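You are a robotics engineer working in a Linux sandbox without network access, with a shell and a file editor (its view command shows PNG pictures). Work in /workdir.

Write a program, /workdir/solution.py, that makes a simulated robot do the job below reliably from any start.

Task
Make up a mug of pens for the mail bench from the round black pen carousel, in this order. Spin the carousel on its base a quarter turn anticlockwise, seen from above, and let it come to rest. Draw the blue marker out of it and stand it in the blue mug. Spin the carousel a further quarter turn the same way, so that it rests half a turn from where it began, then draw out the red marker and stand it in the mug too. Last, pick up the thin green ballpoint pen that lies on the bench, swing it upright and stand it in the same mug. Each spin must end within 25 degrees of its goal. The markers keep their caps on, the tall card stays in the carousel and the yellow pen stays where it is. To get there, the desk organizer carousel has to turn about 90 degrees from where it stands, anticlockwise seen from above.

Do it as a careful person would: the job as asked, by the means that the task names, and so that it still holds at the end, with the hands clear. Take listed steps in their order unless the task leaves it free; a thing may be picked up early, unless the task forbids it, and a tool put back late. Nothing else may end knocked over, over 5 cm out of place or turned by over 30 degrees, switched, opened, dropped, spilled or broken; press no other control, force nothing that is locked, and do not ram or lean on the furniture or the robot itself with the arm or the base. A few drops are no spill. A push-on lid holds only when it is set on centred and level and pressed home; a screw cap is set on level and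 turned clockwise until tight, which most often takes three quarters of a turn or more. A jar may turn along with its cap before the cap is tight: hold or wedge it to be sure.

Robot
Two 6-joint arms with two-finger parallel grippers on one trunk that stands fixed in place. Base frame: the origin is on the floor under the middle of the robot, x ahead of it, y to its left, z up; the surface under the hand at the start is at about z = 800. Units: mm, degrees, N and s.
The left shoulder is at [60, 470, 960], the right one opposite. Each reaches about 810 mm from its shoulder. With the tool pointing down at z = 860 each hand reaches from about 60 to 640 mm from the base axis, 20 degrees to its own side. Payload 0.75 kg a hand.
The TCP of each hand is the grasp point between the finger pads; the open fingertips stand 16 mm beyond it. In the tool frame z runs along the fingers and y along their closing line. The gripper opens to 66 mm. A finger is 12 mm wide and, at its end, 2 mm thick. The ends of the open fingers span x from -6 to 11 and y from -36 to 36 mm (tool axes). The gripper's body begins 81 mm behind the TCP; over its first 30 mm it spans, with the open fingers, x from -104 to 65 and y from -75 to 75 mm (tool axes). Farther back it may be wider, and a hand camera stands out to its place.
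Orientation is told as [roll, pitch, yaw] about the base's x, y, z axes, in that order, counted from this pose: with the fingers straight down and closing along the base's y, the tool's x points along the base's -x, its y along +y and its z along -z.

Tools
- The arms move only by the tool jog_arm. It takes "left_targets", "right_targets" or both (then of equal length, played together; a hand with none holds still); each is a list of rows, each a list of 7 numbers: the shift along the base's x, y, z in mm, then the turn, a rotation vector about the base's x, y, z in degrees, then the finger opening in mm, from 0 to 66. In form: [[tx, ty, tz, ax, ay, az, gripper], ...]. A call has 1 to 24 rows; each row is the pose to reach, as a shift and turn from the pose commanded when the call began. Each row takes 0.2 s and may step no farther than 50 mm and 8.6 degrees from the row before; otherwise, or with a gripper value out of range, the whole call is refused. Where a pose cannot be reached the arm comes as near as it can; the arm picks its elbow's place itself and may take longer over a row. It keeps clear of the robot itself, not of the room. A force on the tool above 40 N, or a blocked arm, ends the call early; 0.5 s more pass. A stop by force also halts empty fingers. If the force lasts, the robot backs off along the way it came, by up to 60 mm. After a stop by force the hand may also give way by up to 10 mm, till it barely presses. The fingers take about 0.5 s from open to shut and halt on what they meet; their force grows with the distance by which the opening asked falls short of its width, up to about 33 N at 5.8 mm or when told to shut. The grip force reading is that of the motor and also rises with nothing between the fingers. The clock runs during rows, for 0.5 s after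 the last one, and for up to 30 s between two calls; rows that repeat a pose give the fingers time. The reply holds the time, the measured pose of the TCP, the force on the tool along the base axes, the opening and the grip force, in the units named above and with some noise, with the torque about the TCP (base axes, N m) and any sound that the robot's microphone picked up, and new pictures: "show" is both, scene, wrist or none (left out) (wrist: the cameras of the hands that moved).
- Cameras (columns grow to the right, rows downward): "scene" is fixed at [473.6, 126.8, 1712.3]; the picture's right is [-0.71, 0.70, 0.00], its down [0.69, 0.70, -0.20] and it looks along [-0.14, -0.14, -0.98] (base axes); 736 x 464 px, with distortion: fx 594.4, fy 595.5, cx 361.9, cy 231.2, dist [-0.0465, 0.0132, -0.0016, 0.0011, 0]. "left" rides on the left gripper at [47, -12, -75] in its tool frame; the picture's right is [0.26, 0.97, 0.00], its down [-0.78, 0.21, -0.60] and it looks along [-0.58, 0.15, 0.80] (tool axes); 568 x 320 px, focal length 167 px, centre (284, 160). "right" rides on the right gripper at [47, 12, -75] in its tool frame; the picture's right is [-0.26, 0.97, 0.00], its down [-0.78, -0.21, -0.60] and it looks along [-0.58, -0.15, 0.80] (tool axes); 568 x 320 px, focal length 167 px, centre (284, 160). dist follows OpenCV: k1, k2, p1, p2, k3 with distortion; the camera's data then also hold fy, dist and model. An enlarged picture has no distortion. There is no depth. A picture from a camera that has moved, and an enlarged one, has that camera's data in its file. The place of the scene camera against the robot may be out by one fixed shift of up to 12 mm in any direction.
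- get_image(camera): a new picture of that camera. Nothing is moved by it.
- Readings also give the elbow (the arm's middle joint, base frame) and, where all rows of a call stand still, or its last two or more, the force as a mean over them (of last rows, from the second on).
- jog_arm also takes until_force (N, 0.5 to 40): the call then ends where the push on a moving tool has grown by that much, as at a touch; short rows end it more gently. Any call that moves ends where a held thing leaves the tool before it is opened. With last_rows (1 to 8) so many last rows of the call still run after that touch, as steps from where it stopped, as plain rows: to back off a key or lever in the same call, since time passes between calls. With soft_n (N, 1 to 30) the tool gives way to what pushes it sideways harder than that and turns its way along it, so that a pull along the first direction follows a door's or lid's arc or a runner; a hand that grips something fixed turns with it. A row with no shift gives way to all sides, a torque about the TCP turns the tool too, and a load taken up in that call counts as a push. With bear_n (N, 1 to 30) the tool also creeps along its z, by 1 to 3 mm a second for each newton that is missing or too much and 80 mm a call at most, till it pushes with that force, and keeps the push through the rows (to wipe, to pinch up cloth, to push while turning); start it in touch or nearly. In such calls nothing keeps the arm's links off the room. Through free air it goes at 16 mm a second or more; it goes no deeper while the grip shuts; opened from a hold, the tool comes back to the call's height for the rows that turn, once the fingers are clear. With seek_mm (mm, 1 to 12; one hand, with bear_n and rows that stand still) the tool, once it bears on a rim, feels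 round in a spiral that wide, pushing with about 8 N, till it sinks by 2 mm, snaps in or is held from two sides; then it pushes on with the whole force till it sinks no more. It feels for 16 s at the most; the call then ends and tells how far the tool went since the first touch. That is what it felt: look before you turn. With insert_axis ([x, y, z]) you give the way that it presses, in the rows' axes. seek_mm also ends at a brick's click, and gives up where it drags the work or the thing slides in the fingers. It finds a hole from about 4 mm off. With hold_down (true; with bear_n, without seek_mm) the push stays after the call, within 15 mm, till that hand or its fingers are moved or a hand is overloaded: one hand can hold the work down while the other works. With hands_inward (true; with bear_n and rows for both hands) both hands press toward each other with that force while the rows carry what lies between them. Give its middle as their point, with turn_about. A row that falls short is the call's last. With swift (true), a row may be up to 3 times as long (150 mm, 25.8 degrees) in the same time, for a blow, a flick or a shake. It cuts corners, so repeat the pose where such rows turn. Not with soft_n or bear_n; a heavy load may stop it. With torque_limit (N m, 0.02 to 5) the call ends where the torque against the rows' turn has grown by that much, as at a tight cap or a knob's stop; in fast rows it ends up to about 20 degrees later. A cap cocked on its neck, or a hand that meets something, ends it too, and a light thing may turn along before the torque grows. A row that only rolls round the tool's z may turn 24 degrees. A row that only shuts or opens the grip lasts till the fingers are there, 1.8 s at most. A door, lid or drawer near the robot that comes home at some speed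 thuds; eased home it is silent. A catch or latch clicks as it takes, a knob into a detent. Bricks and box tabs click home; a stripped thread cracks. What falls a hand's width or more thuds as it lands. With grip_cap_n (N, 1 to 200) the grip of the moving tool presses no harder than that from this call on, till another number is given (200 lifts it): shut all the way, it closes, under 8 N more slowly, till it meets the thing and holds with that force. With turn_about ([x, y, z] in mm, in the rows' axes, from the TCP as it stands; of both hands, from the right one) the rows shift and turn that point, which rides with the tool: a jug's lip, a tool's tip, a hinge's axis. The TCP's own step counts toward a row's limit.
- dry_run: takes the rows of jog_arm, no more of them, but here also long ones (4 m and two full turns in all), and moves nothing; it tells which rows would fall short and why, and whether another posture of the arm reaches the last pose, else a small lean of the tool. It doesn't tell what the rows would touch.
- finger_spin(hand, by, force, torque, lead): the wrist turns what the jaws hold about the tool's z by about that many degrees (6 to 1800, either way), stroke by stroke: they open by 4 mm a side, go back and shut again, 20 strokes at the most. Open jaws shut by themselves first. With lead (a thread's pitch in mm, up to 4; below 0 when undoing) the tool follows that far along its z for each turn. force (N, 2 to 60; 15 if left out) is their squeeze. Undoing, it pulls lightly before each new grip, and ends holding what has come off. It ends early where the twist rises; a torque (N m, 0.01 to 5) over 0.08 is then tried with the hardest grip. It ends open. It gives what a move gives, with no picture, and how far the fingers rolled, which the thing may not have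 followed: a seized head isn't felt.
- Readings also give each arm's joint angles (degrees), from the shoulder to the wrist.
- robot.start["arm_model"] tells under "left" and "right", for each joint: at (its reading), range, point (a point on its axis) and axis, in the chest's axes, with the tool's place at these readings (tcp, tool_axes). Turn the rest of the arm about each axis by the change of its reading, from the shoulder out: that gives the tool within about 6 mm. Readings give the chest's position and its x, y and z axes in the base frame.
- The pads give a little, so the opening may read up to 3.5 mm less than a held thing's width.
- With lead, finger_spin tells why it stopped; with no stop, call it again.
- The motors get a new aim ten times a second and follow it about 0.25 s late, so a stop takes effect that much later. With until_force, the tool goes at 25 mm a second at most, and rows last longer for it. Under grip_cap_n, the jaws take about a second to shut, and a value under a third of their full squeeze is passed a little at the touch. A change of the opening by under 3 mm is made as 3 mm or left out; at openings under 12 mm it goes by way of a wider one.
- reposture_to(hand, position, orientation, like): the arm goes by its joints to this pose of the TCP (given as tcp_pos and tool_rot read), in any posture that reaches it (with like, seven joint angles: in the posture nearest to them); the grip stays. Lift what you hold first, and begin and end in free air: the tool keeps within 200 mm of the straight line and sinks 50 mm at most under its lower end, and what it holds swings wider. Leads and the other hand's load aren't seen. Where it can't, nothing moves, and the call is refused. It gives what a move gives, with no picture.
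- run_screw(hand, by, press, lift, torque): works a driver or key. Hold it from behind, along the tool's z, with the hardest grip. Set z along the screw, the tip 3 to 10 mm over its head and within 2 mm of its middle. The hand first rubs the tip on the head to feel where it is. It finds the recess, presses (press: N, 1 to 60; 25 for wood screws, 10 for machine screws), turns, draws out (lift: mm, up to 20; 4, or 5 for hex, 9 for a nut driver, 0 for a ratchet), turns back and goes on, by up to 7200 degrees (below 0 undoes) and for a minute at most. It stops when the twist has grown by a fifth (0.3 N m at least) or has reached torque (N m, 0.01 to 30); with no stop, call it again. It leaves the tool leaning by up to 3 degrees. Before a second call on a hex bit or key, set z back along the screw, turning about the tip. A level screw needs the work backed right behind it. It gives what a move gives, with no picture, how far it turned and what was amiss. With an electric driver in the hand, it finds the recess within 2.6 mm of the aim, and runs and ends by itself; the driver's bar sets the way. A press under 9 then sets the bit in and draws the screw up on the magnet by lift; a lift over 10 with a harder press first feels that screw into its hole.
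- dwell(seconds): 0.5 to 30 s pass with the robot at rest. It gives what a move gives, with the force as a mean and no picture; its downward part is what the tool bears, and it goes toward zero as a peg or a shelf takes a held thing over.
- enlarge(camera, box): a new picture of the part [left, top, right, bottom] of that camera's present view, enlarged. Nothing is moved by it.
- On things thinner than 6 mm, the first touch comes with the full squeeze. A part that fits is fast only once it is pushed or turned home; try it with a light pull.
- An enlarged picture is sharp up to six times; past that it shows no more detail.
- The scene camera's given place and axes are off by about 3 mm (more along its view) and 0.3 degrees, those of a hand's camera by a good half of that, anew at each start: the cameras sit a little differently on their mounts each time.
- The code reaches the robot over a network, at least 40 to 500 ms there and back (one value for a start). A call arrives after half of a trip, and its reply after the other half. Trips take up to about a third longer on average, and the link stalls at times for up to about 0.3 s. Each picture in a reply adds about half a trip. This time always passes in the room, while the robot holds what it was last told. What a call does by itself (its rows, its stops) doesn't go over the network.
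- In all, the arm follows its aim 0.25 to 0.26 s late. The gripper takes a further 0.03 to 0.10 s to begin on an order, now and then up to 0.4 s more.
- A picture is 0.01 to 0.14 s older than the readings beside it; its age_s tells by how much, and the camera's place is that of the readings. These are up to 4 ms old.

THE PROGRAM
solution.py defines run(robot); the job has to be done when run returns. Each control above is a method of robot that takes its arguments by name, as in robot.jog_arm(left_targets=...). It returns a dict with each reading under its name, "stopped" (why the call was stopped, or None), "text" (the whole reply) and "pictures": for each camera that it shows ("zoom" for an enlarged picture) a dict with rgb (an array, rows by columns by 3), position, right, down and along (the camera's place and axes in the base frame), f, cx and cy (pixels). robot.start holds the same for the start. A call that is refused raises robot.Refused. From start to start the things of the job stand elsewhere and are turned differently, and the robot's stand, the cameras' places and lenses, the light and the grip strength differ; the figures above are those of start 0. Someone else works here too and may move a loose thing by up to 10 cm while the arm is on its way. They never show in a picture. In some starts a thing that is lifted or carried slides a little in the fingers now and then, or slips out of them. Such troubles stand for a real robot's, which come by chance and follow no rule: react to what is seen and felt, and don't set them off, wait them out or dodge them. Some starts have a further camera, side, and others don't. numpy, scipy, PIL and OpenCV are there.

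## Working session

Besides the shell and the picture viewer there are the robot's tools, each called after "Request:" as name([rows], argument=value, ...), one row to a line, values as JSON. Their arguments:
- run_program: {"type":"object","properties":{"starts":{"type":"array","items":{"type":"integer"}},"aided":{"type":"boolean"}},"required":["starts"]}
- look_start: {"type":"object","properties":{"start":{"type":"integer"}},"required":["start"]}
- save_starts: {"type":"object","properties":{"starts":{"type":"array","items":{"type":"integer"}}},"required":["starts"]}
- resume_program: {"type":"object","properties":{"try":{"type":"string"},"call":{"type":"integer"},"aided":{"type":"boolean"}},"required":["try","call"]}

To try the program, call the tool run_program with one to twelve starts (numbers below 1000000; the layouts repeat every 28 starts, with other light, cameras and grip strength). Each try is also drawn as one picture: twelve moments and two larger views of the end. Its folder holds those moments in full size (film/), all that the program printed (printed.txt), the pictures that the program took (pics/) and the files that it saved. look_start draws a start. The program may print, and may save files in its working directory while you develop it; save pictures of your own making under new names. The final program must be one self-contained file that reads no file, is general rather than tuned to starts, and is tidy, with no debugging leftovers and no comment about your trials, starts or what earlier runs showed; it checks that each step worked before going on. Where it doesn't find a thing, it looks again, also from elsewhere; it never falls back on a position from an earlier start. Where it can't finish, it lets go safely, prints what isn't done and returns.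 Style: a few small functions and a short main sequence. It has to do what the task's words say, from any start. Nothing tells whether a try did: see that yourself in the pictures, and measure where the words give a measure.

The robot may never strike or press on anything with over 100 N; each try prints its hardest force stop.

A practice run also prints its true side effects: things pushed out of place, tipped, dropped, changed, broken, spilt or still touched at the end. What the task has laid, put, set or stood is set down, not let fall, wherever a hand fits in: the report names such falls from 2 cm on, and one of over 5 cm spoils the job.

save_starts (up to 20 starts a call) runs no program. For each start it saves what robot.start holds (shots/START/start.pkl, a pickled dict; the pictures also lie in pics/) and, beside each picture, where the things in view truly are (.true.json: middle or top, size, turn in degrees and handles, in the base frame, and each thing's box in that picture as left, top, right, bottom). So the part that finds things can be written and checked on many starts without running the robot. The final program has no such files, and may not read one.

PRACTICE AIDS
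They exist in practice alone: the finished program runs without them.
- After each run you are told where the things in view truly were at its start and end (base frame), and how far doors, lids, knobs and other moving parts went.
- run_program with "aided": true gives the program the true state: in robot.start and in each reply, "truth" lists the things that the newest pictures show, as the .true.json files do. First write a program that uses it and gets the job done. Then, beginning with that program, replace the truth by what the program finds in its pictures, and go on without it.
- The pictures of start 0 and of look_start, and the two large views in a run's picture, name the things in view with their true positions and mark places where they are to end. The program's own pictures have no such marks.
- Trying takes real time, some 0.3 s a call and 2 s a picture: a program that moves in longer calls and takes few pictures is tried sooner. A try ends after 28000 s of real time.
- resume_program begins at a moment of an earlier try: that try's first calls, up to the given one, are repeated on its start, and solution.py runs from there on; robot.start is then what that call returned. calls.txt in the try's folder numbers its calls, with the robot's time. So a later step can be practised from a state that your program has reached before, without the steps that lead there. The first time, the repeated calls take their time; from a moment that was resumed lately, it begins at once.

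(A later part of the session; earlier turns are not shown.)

```bash
cd /workdir && cat my/core_a.py
```

```text
"""Make up a mug of pens from the pen carousel.

The right hand spins the carousel and lends its camera, the left hand carries the pens.
Things are found by fitting their outlines to the colours in the pictures.
Lengths are in mm and angles in degrees, in the robot's base frame.
"""
from collections import namedtuple

import cv2
import numpy as np
from scipy.spatial.transform import Rotation

RNG = np.random.default_rng(0)
UP = np.array([0.0, 0.0, 1.0])
BENCH = 800.0

# A shape is a stack of coloured bands, measured from its top. A band with a lid has a top face of its colour.
Band = namedtuple("Band", "colour start end radius lid")
Shape = namedtuple("Shape", "name length radius bands")
BLUE = Shape("blue marker", 200, 8.5, (Band("blue", 0, 50, 9.5, True), Band("blue", 53, 130, 8.5, False)))
RED = Shape("red marker", 200, 8.5, (Band("red", 0, 50, 9.5, True), Band("red", 53, 130, 8.5, False)))
GREEN = Shape("green pen", 140, 5, (Band("green", 0, 128, 5, True),))
MUG = Shape("mug", 95, 39, (Band("blue", 1, 90, 39, False), Band("not wood", 0, 90, 39, True)))
BASE = Shape("carousel", 20, 165, (Band("not wood", 0, 20, 164, True),))
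MUG_FLOOR, MUG_BORE, MUG_FLOOR_RADIUS = BENCH + 7, 35.0, 32.0

# The carousel in its own frame, whose x axis runs from the card's cup to the fin between the markers' cups.
Cup = namedtuple("Cup", "x y rim")
PLATE, CUP_HALF = BENCH + 26, 40.0
CARD_CUP = Cup(-60, 0, BENCH + 254)
CUPS = {BLUE: Cup(45, 75, BENCH + 176), RED: Cup(45, -75, BENCH + 196)}
SEATS = {BLUE: (60, 90, PLATE), RED: (30, -90, PLATE)}


class GiveUp(Exception):
    """The job cannot go on."""


# ---------------------------------------------------------------- geometry

def unit(v):
    return v / np.maximum(np.linalg.norm(v, axis=-1, keepdims=True), 1e-9)


def dot(a, b):
    return np.sum(a * b, axis=-1)


def level(azimuth):
    """Level unit vectors at these azimuths."""
    a = np.radians(azimuth)
    return np.stack([np.cos(a), np.sin(a), np.zeros_like(a)], -1)


def azimuth_of(v):
    return np.degrees(np.arctan2(v[..., 1], v[..., 0]))


def wrap(angle):
    return (angle + 180) % 360 - 180


def turn(angle):
    """Rotation matrices about the vertical."""
    return Rotation.from_rotvec(np.multiply.outer(angle, UP), degrees=True).as_matrix()


class Rod(namedtuple("Rod", "shape foot up")):
    """A round thing, or an array of guesses at one: the middle of its foot and its axis."""

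    def point(self, below_top):
        return self.foot + (self.shape.length - below_top) * self.up

    def moved(self, axes, shift):
        return Rod(self.shape, self.foot @ axes.T + shift, self.up @ axes.T)


def evolve(score, guesses, rounds=30, keep=40):
    """The best parameters that differential evolution finds from these guesses, and their score."""
    scores = np.concatenate([score(part) for part in np.array_split(guesses, 1 + len(guesses) // 1000)])
    for _ in range(rounds):
        best = np.argsort(-scores)[:keep]
        guesses, scores = guesses[best], scores[best]
        a, b, c = RNG.integers(len(best), size=(3, 6 * keep))
        children = guesses[a] + RNG.uniform(0.1, 1.0, (len(a), 1)) * (guesses[b] - guesses[c])
        guesses, scores = np.r_[guesses, children], np.r_[scores, score(children)]
    return guesses[scores.argmax()], scores.max()


# ---------------------------------------------------------------- seeing

def colour_maps(rgb):
    """For each colour of interest, how surely each pixel has it (0 to 1)."""
    def ramp(value, low, high):
        return np.clip((value - low) / (high - low), 0, 1)

    r, g, b = np.log(cv2.GaussianBlur(rgb.astype(np.float32), (0, 0), 0.7) + 6).transpose(2, 0, 1)
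    not_wood = ramp(b - r, -0.55, -0.3)
    bright = ramp(g - float(np.percentile(g, 85)), -0.8, -0.4)
    blue = ramp(b - r, 0.0, 0.4) * ramp(b - g, 0.03, 0.18)
    return {"blue": blue,
            "red": ramp(r + b - 2 * g, 0.15, 0.55) * ramp(r - g, 0.3, 0.6),
            "green": ramp(g - r, -0.1, 0.2) * ramp(g - b, 0.05, 0.25),
            "not wood": not_wood,
            "black": not_wood * (1 - bright) * (1 - blue),
            "card": np.maximum(not_wood * bright, blue)}


class View:
    """An undistorted picture with its camera."""

    def __init__(self, picture):
        self.eye = np.array(picture["position"], float)
        self.axes = np.array([picture["right"], picture["down"], picture["along"]], float)
        self.focal, self.centre = picture["f"], np.array([picture["cx"], picture["cy"]])
        self.size = np.array(picture["rgb"].shape[1::-1])
        self.maps = colour_maps(picture["rgb"])

    def corrected(self, axes, shift):
        """Move the camera by a rigid motion."""
        self.eye, self.axes = axes @ self.eye + shift, self.axes @ axes.T
        return self

    def pixels(self, points):
        seen = (points - self.eye) @ self.axes.T
        return self.centre + self.focal * seen[..., :2] / np.maximum(seen[..., 2:], 1.0)

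    def colour_at(self, colour, pixels):
        grid = np.clip(pixels - 0.5, -9, 9999).astype(np.float32).reshape(len(pixels), -1, 2)
        return cv2.remap(self.maps[colour], grid, None, cv2.INTER_LINEAR).reshape(pixels.shape[:-1])


def outline(rods, band, eye):
    """For each rod, a closed line of points round what the eye sees of a band."""
    to_eye = eye - rods.point(band.start)
    height = dot(to_eye, rods.up)[:, None]
    across = to_eye - height * rods.up + 1e-6
    edge = np.arccos(np.minimum(band.radius / np.linalg.norm(across, axis=1, keepdims=True), 1))
    arc, side = np.linspace(-1, 1, 11), np.linspace(0, 1, 12)[1:-1]
    upper = np.where(band.lid & (height > 0), -np.pi - (np.pi - edge) * arc, edge * arc)
    angle = np.hstack([upper, edge + 0 * side, -edge * arc, -edge + 0 * side])[..., None]
    below = band.start + (band.end - band.start) * np.r_[0 * arc, side, 1 + 0 * arc, 1 - side]
    front, up = unit(across)[:, None], rods.up[:, None]
    return (rods.foot[:, None] + (rods.shape.length - below)[:, None] * up
            + band.radius * (np.cos(angle) * front + np.sin(angle) * np.cross(up, front)))


def likeness(view, rods):
    """How well each rod's outline parts its colours from what lies around them (1 at best)."""
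    total = length = 0
    for band in rods.shape.bands:
        line = view.pixels(outline(rods, band, view.eye))
        step = np.roll(line, -1, 1) - np.roll(line, 1, 1)
        weight = np.linalg.norm(step, axis=-1)
        inward = unit(step[..., ::-1] * [-1, 1])
        wide = max(0.5 * view.focal * min(band.radius, 25) / np.median(np.linalg.norm(rods.foot - view.eye, axis=1)), 2)
        for offset in np.geomspace(1, wide, 3):
            contrast = (view.colour_at(band.colour, line + offset * inward)
                        - view.colour_at(band.colour, line - offset * inward))
            total, length = total + dot(contrast, weight), length + weight.sum(1)
    return total / length


def fit(views, guesses, trust=0.004):
    """The rod that fits the views best, within the spread of the guesses, and its likeness."""
    start = np.c_[guesses.foot, 100 * guesses.up]
    mean, firmness = start.mean(0), np.linalg.pinv(np.cov(start.T), 1e-8)

    def seen(p):
        return np.mean([likeness(view, Rod(guesses.shape, p[:, :3], unit(p[:, 3:]))) for view in views], 0)

    best, _ = evolve(lambda p: seen(p) - trust * dot((p - mean) @ firmness, p - mean), start)
    return Rod(guesses.shape, best[:3], unit(best[3:])), seen(best[None])[0]


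def guesses_near(rod, shift, tilt, count=3000):
    """Guesses spread round a rod's top by shift and round its axis by tilt."""
    up = unit(rod.up + np.radians(tilt) * RNG.normal(size=(count, 3)))
    return Rod(rod.shape, rod.point(0) + shift * RNG.normal(size=(count, 3)) - rod.shape.length * up, up)


def guesses_standing(shape, low, high, count=4000):
    """Guesses at an upright thing anywhere on a patch of the bench."""
    return Rod(shape, RNG.uniform([*low, BENCH], [*high, BENCH], (count, 3)), np.tile(UP, (count, 1)))


def guesses_lying(shape, view, low, high):
    """Guesses at a pen lying anywhere on a patch of the bench, along which the view shows its colour."""
    height = BENCH + shape.radius
    up = level(RNG.uniform(0, 360, (16, 30000)))
    foot = RNG.uniform([*low, height], [*high, height], up.shape) - shape.length / 2 * up
    rods = Rod(shape, foot, up)
    hits = sum(view.colour_at(shape.bands[0].colour, view.pixels(rods.point(s))) for s in (10, 40, 70, 95, 120))
    best = np.argsort(-hits.ravel())[:4000]
    return Rod(shape, foot.reshape(-1, 3)[best], up.reshape(-1, 3)[best])


def guesses_leaning(shape, floor, rim, radius, count=6000):
    """Guesses at a pen that stands in a cup, upright or leaning."""
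    low, high = radius * np.sqrt(RNG.uniform(size=(2, count, 1))) * level(RNG.uniform(0, 360, (2, count)))
    return Rod(shape, floor + low, unit(high - low + (rim - floor[2]) * UP))


def carousel_angle(view, pivot, markers):
    """The carousel's angle by its card, its cups and the caps of the markers in it, and how well they fit."""
    angles = np.arange(0.0, 360.0)
    axes = turn(angles)

    def share(colour, points):
        return view.colour_at(colour, view.pixels(np.array(points) @ axes.transpose(0, 2, 1) + pivot)).mean(1)

    def card(ys):
        return [(-22 + 0.16 * z, y, CARD_CUP.rim + z) for z in range(10, 115, 8) for y in ys]

    rims = [(cup.x + 34 * u, cup.y + 34 * v, cup.rim - z) for cup in (CARD_CUP, *CUPS.values())
            for u in (-1, 0, 1) for v in (-1, 0, 1) if u or v for z in (4, 20)]
    score = share("black", rims) + share("card", card((-31, -15, 0, 15, 31))) - 0.5 * share("card", card((-42, 42)))
    for shape in markers:
        x, y, z = SEATS[shape]
        cap = [(x + u, y + v, z + shape.length - w) for u in (-6, 0, 6) for v in (-6, 0, 6) for w in (2, 10, 20)]
        score = score + share(shape.bands[0].colour, cap)
    return angles[score.argmax()], score.max()
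```

```bash
cd /workdir && cat my/base.py && cat my/p2.py && cat my/kin.py && cat my/test_a.py && cat my/montage.py && cat my/lib.py && ls runs shots | head -80
```

```text
import numpy as np, pickle, cv2
from scipy.spatial.transform import Rotation as Rot
DOWN = np.diag([-1.0, 1.0, -1.0])
def tool_axes(azimuth, tilt, roll=0.0):
    return Rot.from_euler("ZY", [azimuth, -tilt], degrees=True).as_matrix() @ DOWN @ Rot.from_euler("z", roll, degrees=True).as_matrix()
class Rig:
    def __init__(s, robot):
        s.robot=robot; s.last=robot.start; s.gap={'left':66,'right':66}; s.log=[]
    def pose(s,h):
        return np.array(s.last[h+'_tcp_pos']), Rot.from_euler('xyz',s.last[h+'_tool_rot'],degrees=True).as_matrix()@DOWN
    def go(s,h,p,R=None,gap=None,step=40,turn=7,hold=1,**kw):
        p0,R0=s.pose(h)
        if gap is not None: s.gap[h]=gap
        d=np.array(p)-p0; w=Rot.from_matrix((R if R is not None else R0)@R0.T).as_rotvec(degrees=True)
        n=int(max(1,np.ceil(np.linalg.norm(d)/step),np.ceil(np.linalg.norm(w)/turn)))
        rows=np.array([np.r_[d*k/n,w*k/n] for k in list(range(1,n+1))+[n]*hold])
        s.rows(h,rows,**kw)
    def rows(s,h,rows,**kw):
        base=np.zeros(6)
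        for i in range(0,len(rows),24):
            part=[list(r[:3]-base[:3])+list((Rot.from_rotvec(r[3:],degrees=True)*Rot.from_rotvec(base[3:],degrees=True).inv()).as_rotvec(degrees=True))+[s.gap[h]] for r in rows[i:i+24]]
            s.last=s.robot.jog_arm(**{h+'_targets':[[float(v) for v in r] for r in part]},show='none',**kw)
            base=rows[i:i+24][-1]
            if s.last['stopped']: print('STOP',s.last['stopped']); break
    def snap(s,cam,tag=''):
        r=s.robot.get_image(camera=cam)
        s.log.append(dict(tag=tag,cam=cam,reply=r,state={k:v for k,v in s.last.items() if k!='pictures'})); return r
    def save(s): pickle.dump(s.log,open('log.pkl','wb'))
SH={'left':np.array([60,470,960.]),'right':np.array([60,-470,960.])}
def rz(a): return Rot.from_euler('z',a,degrees=True).as_matrix()
def settle(g,h,p,R,tol=2.0,**kw):
    g.go(h,p,R,**kw)
    for k in range(4):
        q,Rq=g.pose(h)
        if np.linalg.norm(q-p)<tol and Rot.from_matrix(Rq@R.T).magnitude()<0.02: break
        g.go(h,p,R)
    q,Rq=g.pose(h); print('  at',h,np.round(p),'err',np.round(q-p,1),np.round(Rot.from_matrix(Rq@R.T).as_rotvec(degrees=True),1),'n',k,'J',g.last[h+'_joint angles'])
def T(g,name,tr=None): return [t for t in (tr or g.truth) if t['name']==name]
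def look(g,cam,tag=''):
    r=g.snap(cam,tag); g.truth=r['truth']; return r
def zoom(g,cam,box,tag=''):
    r=g.robot.enlarge(camera=cam,box=box); g.log.append(dict(tag=tag,cam='zoom',reply=r,state={k:v for k,v in g.last.items() if k!='pictures'})); return r
def ang(g): return [t['now'] for t in g.last['truth'] if t['name']=='desk organizer carousel']
def show(g):
    for t in g.last['truth']:
        if 'marker' in t['name'] or 'rate' in t['name']: print('    ',t['name'],t['centre'],'tilt',t['tilt'],'yaw',t['yaw'],t['foot_top_z'])
def push_pose(piv,th,off=0):
    az=10+0.3*th; rel=az-th
    gap=max(0,27*np.tan(np.radians(np.clip(rel+31,-80,50))))+2 if rel>-31 else 2
    tip=np.r_[piv,0]+rz(th)@np.array([-72,40+gap+off,1022.])
    for t in range(45,81,2):
        R=tool_axes(az,t); p=tip-16*R[:,2]
        if np.linalg.norm(p-200*R[:,2]-SH['right'])<578: break
    return p,R
def spin(g,piv,a,b):
    p,R=push_pose(piv,a,15); back=np.r_[R[:2,2]/np.linalg.norm(R[:2,2]),0]
    settle(g,'right',p-90*back,R,gap=0,tol=5)
    settle(g,'right',p,R,step=15,tol=4)
    print('angle',ang(g))
    for th in np.arange(a,b+1,15):
        p,R=push_pose(piv,th); g.go('right',p,R,step=5)
        print(th,'angle',ang(g),np.round(g.pose('right')[0]-p),g.last['right_force'],g.last['right_joint angles'][4:])
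    g.last=g.robot.dwell(seconds=2); print('angle',ang(g))
    back=np.r_[R[:2,2]/np.linalg.norm(R[:2,2]),0]
    g.go('right',p-80*back+[0,0,30],R,step=15); look(g,'scene','spun'); print('angle',ang(g)); show(g)
def marker(g,piv,mug,cap,side,tag):
    v=cap-SH['left']; az=np.degrees(np.arctan2(v[1],v[0])); R=tool_axes(az+(20 if side>0 else 0),60)
    p=cap+[0,0,19]
    settle(g,'left',p-70*R[:,2]+[0,0,80],R,tol=6)
    settle(g,'left',p-70*R[:,2],R); look(g,'left',tag+'pre')
    settle(g,'left',p,R,step=12); look(g,'left',tag+'at')
    g.go('left',p,R,gap=0,hold=5); print('gap',g.last['left_finger_gap'],g.last['left_grasp_force']); look(g,'left',tag+'grip'); show(g)
    settle(g,'left',p+[0,0,190],R,step=15,tol=5); look(g,'left',tag+'up'); look(g,'scene'); show(g)
    v=mug-SH['left']; a2=np.degrees(np.arctan2(v[1],v[0]))
    R2=tool_axes(a2+30*side,60)
    d=rz(a2+60*side)[:,0]; lean=Rot.from_rotvec(np.cross([0,0,1],d)*6,degrees=True).as_matrix(); R2=lean@R2; u=lean[:,2]
    foot=mug+12*d
    settle(g,'left',foot+194*u+[0,0,200],R2,tol=5,step=25)
    settle(g,'left',foot+194*u+[0,0,105],R2,step=15); look(g,'right',tag+'over'); zoom(g,'right',[184,60,384,260],tag+'over'); look(g,'scene'); print('want foot',foot+[0,0,105],'centre',foot+[0,0,105]+88*u,'cap',foot+[0,0,105]+175*u); show(g)
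    settle(g,'left',foot+194*u+[0,0,3],R2,step=10); look(g,'right',tag+'in'); print('want centre',foot+[0,0,3]+88*u,g.last['left_force']); show(g)
    g.go('left',g.pose('left')[0],g.pose('left')[1],gap=34,hold=5); g.last=g.robot.dwell(seconds=1); show(g)
    g.go('left',g.pose('left')[0]-60*R2[:,2]+[0,0,40],R2,step=12); g.go('left',[280,300,1130],tool_axes(a2,30),gap=66); look(g,'right',tag+'done'); look(g,'scene'); show(g)
def run(robot):
    g=Rig(robot); g.truth=robot.start['truth']
    settle(g,'left',np.array([250,330,1100]),tool_axes(-30,10),tol=8)
    look(g,'scene')
    piv=np.array(T(g,'desk organizer carousel')[0]['pivot'][:2]); mug=np.array([t['top'] for t in T(g,'mug') if 'top' in t][0])
    for k,(a,side,tag) in enumerate([(0,1,'b'),(90,-1,'r')]):
        spin(g,piv,a,a+90)
        v=mug-[250,-30,0]
        settle(g,'right',np.array([250,-30,1030]),tool_axes(np.degrees(np.arctan2(v[1],v[0]))+10,40),gap=66,tol=8)
        look(g,'scene')
        cap=min((np.array(t['centre']) for t in T(g,'marker cap') if np.linalg.norm(np.array(t['centre'])[:2]-piv)<150),key=lambda c:np.linalg.norm(c-SH['left']))
        marker(g,piv,mug,cap,side,tag)
        g.save()
import numpy as np
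from scipy.spatial.transform import Rotation as Rot
DOWN = np.diag([-1.0, 1.0, -1.0])
SH={'left':np.array([60,470,960.]),'right':np.array([60,-470,960.])}
def tool_axes(azimuth, tilt, roll=0.0):
    return Rot.from_euler("ZY", [azimuth, -tilt], degrees=True).as_matrix() @ DOWN @ Rot.from_euler("z", roll, degrees=True).as_matrix()
def rz(a): return Rot.from_euler('z',a,degrees=True).as_matrix()
def arm(h,p,R):
    w=p-200*R[:,2]; v=w-SH[h]; d=np.linalg.norm(v)
    a,b=305.9,300.
    dd=min(d,605.); x=(a*a-b*b+dd*dd)/(2*dd); u=v/d
    up=np.array([0,0,1.])-u[2]*u; up/=np.linalg.norm(up)
    e=SH[h]+x*u+np.sqrt(max(a*a-x*x,0))*up
    f=(w-e)/np.linalg.norm(w-e)
    return d,np.degrees(np.arccos(f@R[:,2])),e,w
def hand_pts(g):
    P=[]
    for z in np.linspace(16,-64,9):
        k=16-z
        for s in(-1,1):
            for y in (g/2,g/2+min(42,2+0.6*k)):
                for x in(-6-0.12*k,11+0.1*k): P.append([x,s*y,z])
    def bx(x0,x1,y0,y1,z0,z1):
        for x in np.linspace(x0,x1,3):
            for y in np.linspace(y0,y1,5):
                for z in np.linspace(z0,z1,3): P.append([x,y,z])
    w=max(55,g/2+42)
    bx(-30,35,-w,w,-125,-72); bx(-104,-55,-22,22,-130,-81); bx(30,65,-25,25,-105,-72); bx(-32,32,-32,32,-230,-130)
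    return np.array(P)
def sdbox(P,c,h):
    q=np.abs(P-c)-h; return np.linalg.norm(np.maximum(q,0),axis=-1)+np.minimum(q.max(-1),0)
def sdseg(P,a,b,r):
    a=np.array(a,float);b=np.array(b,float); t=np.clip((P-a)@(b-a)/((b-a)@(b-a)),0,1); return np.linalg.norm(P-a-t[:,None]*(b-a),axis=1)-r
def car_d(P,piv,th):
    Q=(P-np.r_[piv,0])@rz(th)
    d={}
    d['tall']=sdbox(Q,[-60,0,940],np.array([30,30,104]))-10
    d['bcup']=sdbox(Q,[45,75,901],np.array([30,30,65]))-10
    d['rcup']=sdbox(Q,[45,-75,911],np.array([30,30,75]))-10
    d['fin']=np.max([sdbox(Q,[65,0,936],np.array([70,27,110])),(Q[:,0]-20)*0.55+(Q[:,2]-1046)*0.84,(Q[:,0]-75)*0.95+(Q[:,2]-1010)*0.31],0)
    d['card']=sdbox(Q,[-13,0,1110],np.array([11,35,62]))
    d['blue']=sdseg(Q,[60,90,900],[60,90,1020],10)
    d['red']=sdseg(Q,[30,-90,900],[30,-90,1020],10)
    return d
import sys,time; sys.path.insert(0,'my')
import lib; from tri import pivot
from core_a import *
np.set_printoptions(precision=1,suppress=True,linewidth=170)
def undist(c):
    K=np.array([[c['f'],0,c['cx']-.5],[0,c['fy'],c['cy']-.5],[0,0,1]]); K2=K.copy(); K2[1,1]=c['f']
    d=dict(c); d['rgb']=cv2.undistort(c['rgb'],K,np.array(c['dist']),None,K2); return d
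for s in range(int(sys.argv[1]),int(sys.argv[2])):
  d=lib.load(s); P0=pivot(s)
  th=[t for c in d['pictures'] for t in lib.truth(s,c)]
  mug=[t for t in th if t['name']=='mug' and 'handles' in t][0]; mc=np.array(mug['centre'])-17.5*level(mug['yaw'])
  pen=max([t for t in th if t['name']=='ballpoint pen'],key=lambda t:t['centre'][1])
  for cam in('scene',):
    if cam not in d['pictures']: continue
    t0=time.time(); v=View(undist(d['pictures'][cam]))
    b,sb=fit([v],guesses_standing(BASE,(350,-300),(750,300)))
    a,sa=carousel_angle(v,b.foot*[1,1,0],(BLUE,RED))
    m,sm=fit([v],guesses_standing(MUG,(200,-50),(700,550)))
    p,sp=fit([v],guesses_lying(GREEN,v,(200,-200),(620,480)))
    print(s,cam,'base',(b.foot-P0)[:2],f'{sb:.2f} ang {wrap(a):.0f} {sa:.2f} mug',(m.foot-mc)[:2],f'{sm:.2f} pen',(p.point(70)-pen['centre'])[:2],f"{wrap(azimuth_of(p.up)-pen['yaw']):.0f} {sp:.2f}",f'{time.time()-t0:.1f}s')
import sys, cv2, numpy as np
def montage(ims, cols, w=None, labels=None):
    if w is None: w=ims[0].shape[1]
    h=int(ims[0].shape[0]*w/ims[0].shape[1])
    out=[]
    for i,im in enumerate(ims):
        s=min(w/im.shape[1],h/im.shape[0])
        r=cv2.resize(im,(int(im.shape[1]*s),int(im.shape[0]*s)),interpolation=cv2.INTER_AREA if s<1 else cv2.INTER_CUBIC)
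        c=np.zeros((h,w,3),np.uint8); c[:r.shape[0],:r.shape[1]]=r
        if labels: cv2.putText(c,str(labels[i]),(4,18),0,0.6,(0,255,255),2)
        out.append(c)
    while len(out)%cols: out.append(np.zeros_like(out[0]))
    return np.vstack([np.hstack(out[i:i+cols]) for i in range(0,len(out),cols)])
if __name__=='__main__':
    o,cols,w=sys.argv[1],int(sys.argv[2]),int(sys.argv[3])
    fs=sys.argv[4:]
    cv2.imwrite(o,montage([cv2.imread(f) for f in fs],cols,w,[f.replace('/pics','').replace('.png','')[-22:] for f in fs]))
import json,glob,pickle,numpy as np,cv2
from scipy.spatial.transform import Rotation as Rot
from scipy.optimize import least_squares
def load(s): return pickle.load(open(f'/workdir/shots/{s}/start.pkl','rb'))
def truth(s,cam): return json.load(open(f'/workdir/shots/{s}/pics/000_{cam}.true.json'))['things']
def project(c,P):
    P=np.asarray(P,float)
    R=np.array([c['right'],c['down'],c['along']],float)
    q=(P-np.asarray(c['position']))@R.T
    x=q[...,0]/q[...,2]; y=q[...,1]/q[...,2]
    if c.get('dist') is not None:
        k1,k2,p1,p2,k3=c['dist']; r2=x*x+y*y; g=1+k1*r2+k2*r2*r2+k3*r2**3
        x,y=x*g+2*p1*x*y+p2*(r2+2*x*x), y*g+p1*(r2+2*y*y)+2*p2*x*y
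    return np.stack([c['f']*x+c['cx'],c.get('fy',c['f'])*y+c['cy']],-1)
def corners(t):
    s=np.array(t['size'])/2; R=Rot.from_euler('z',t['yaw'],degrees=True).as_matrix()
    return np.array([[a,b,c] for a in(-1,1) for b in (-1,1) for c in (-1,1)])*s@R.T+np.array(t['centre'])
def perturbed(c,x):
    R=np.array([c['right'],c['down'],c['along']],float)@Rot.from_rotvec(np.radians(x[3:6])).as_matrix().T
    d=dict(c); d.update(position=np.array(c['position'])+x[:3],right=R[0],down=R[1],along=R[2]); return d
def box(c,t):
    p=project(c,corners(t)); return np.r_[p.min(0),p.max(0)]
def fit_true(c,things,shape=None):
    h,w=shape or c['rgb'].shape[:2]
    ts=[t for t in things if 'box' in t and 'size' in t and t.get('tilt',0)==0 and 'centre' in t and t['name'] not in('mug','desk organizer') and 'moves' not in t]
    ts=[t for t in ts if ((corners(t)-c['position'])@np.array(c['along'])).min()>30]
    def res(x):
        cc=perturbed(c,x); r=[]
        for t in ts:
            b=np.array(t['box'],float); m=np.array([b[0]>0,b[1]>0,b[2]<w-1,b[3]<h-1])
            r+=list((box(cc,t)-b)[m])
        return np.r_[r,x[:3]*0.02]
    s=least_squares(res,np.zeros(6),loss='soft_l1',f_scale=0.7)
    return s.x,np.median(np.abs(s.fun)),len(ts)
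def cyl(c,r,z0,z1,n=24):
    a=np.linspace(0,2*np.pi,n,endpoint=False)
    ring=np.c_[c[0]+r*np.cos(a),c[1]+r*np.sin(a)]
    return np.r_[np.c_[ring,np.full(n,z0)],np.c_[ring,np.full(n,z1)]]
def tbox(c,t):
    if t['name']=='marker cap': P=cyl(t['centre'],9.5,*t['foot_top_z'])
    elif t['name']=='desk organizer': P=cyl(t['centre'],165,*t['foot_top_z'])
    else: P=corners(t)
    p=project(c,P); return np.r_[p.min(0),p.max(0)]
def fit_true2(c,things,names=('marker cap','desk organizer','parcel','envelope','seed packet','clipped report','ballpoint pen'),wp=0.05,wr=0.0,shape=None):
    h,w=shape or c['rgb'].shape[:2]
    ts=[t for t in things if 'box' in t and t['name'] in names]
    ts=[t for t in ts if ((corners(t)-c['position'])@np.array(c['along'])).min()>30]
    def res(x):
        cc=perturbed(c,x); r=[]
        for t in ts:
            b=np.array(t['box'],float); m=np.array([b[0]>0,b[1]>0,b[2]<w-1,b[3]<h-1])
            r+=list((tbox(cc,t)-b)[m])
        return np.r_[r,x[:3]*wp,x[3:]*wr]
    s=least_squares(res,np.zeros(6),loss='soft_l1',f_scale=1)
    s=least_squares(res,s.x,loss='cauchy',f_scale=0.7)
    return s.x,np.median(np.abs(s.fun)),len(ts)
runs:
003_start23
004_start0
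004_start2
005_start0
006_start0

shots:
0
1
10
11
12
13
14
15
16
17
18
19
2
20
21
22
23
24
25
26
27
28
29
3
30
31
32
33
34
35
36
37
38
39
4
5
6
7
8
9
```

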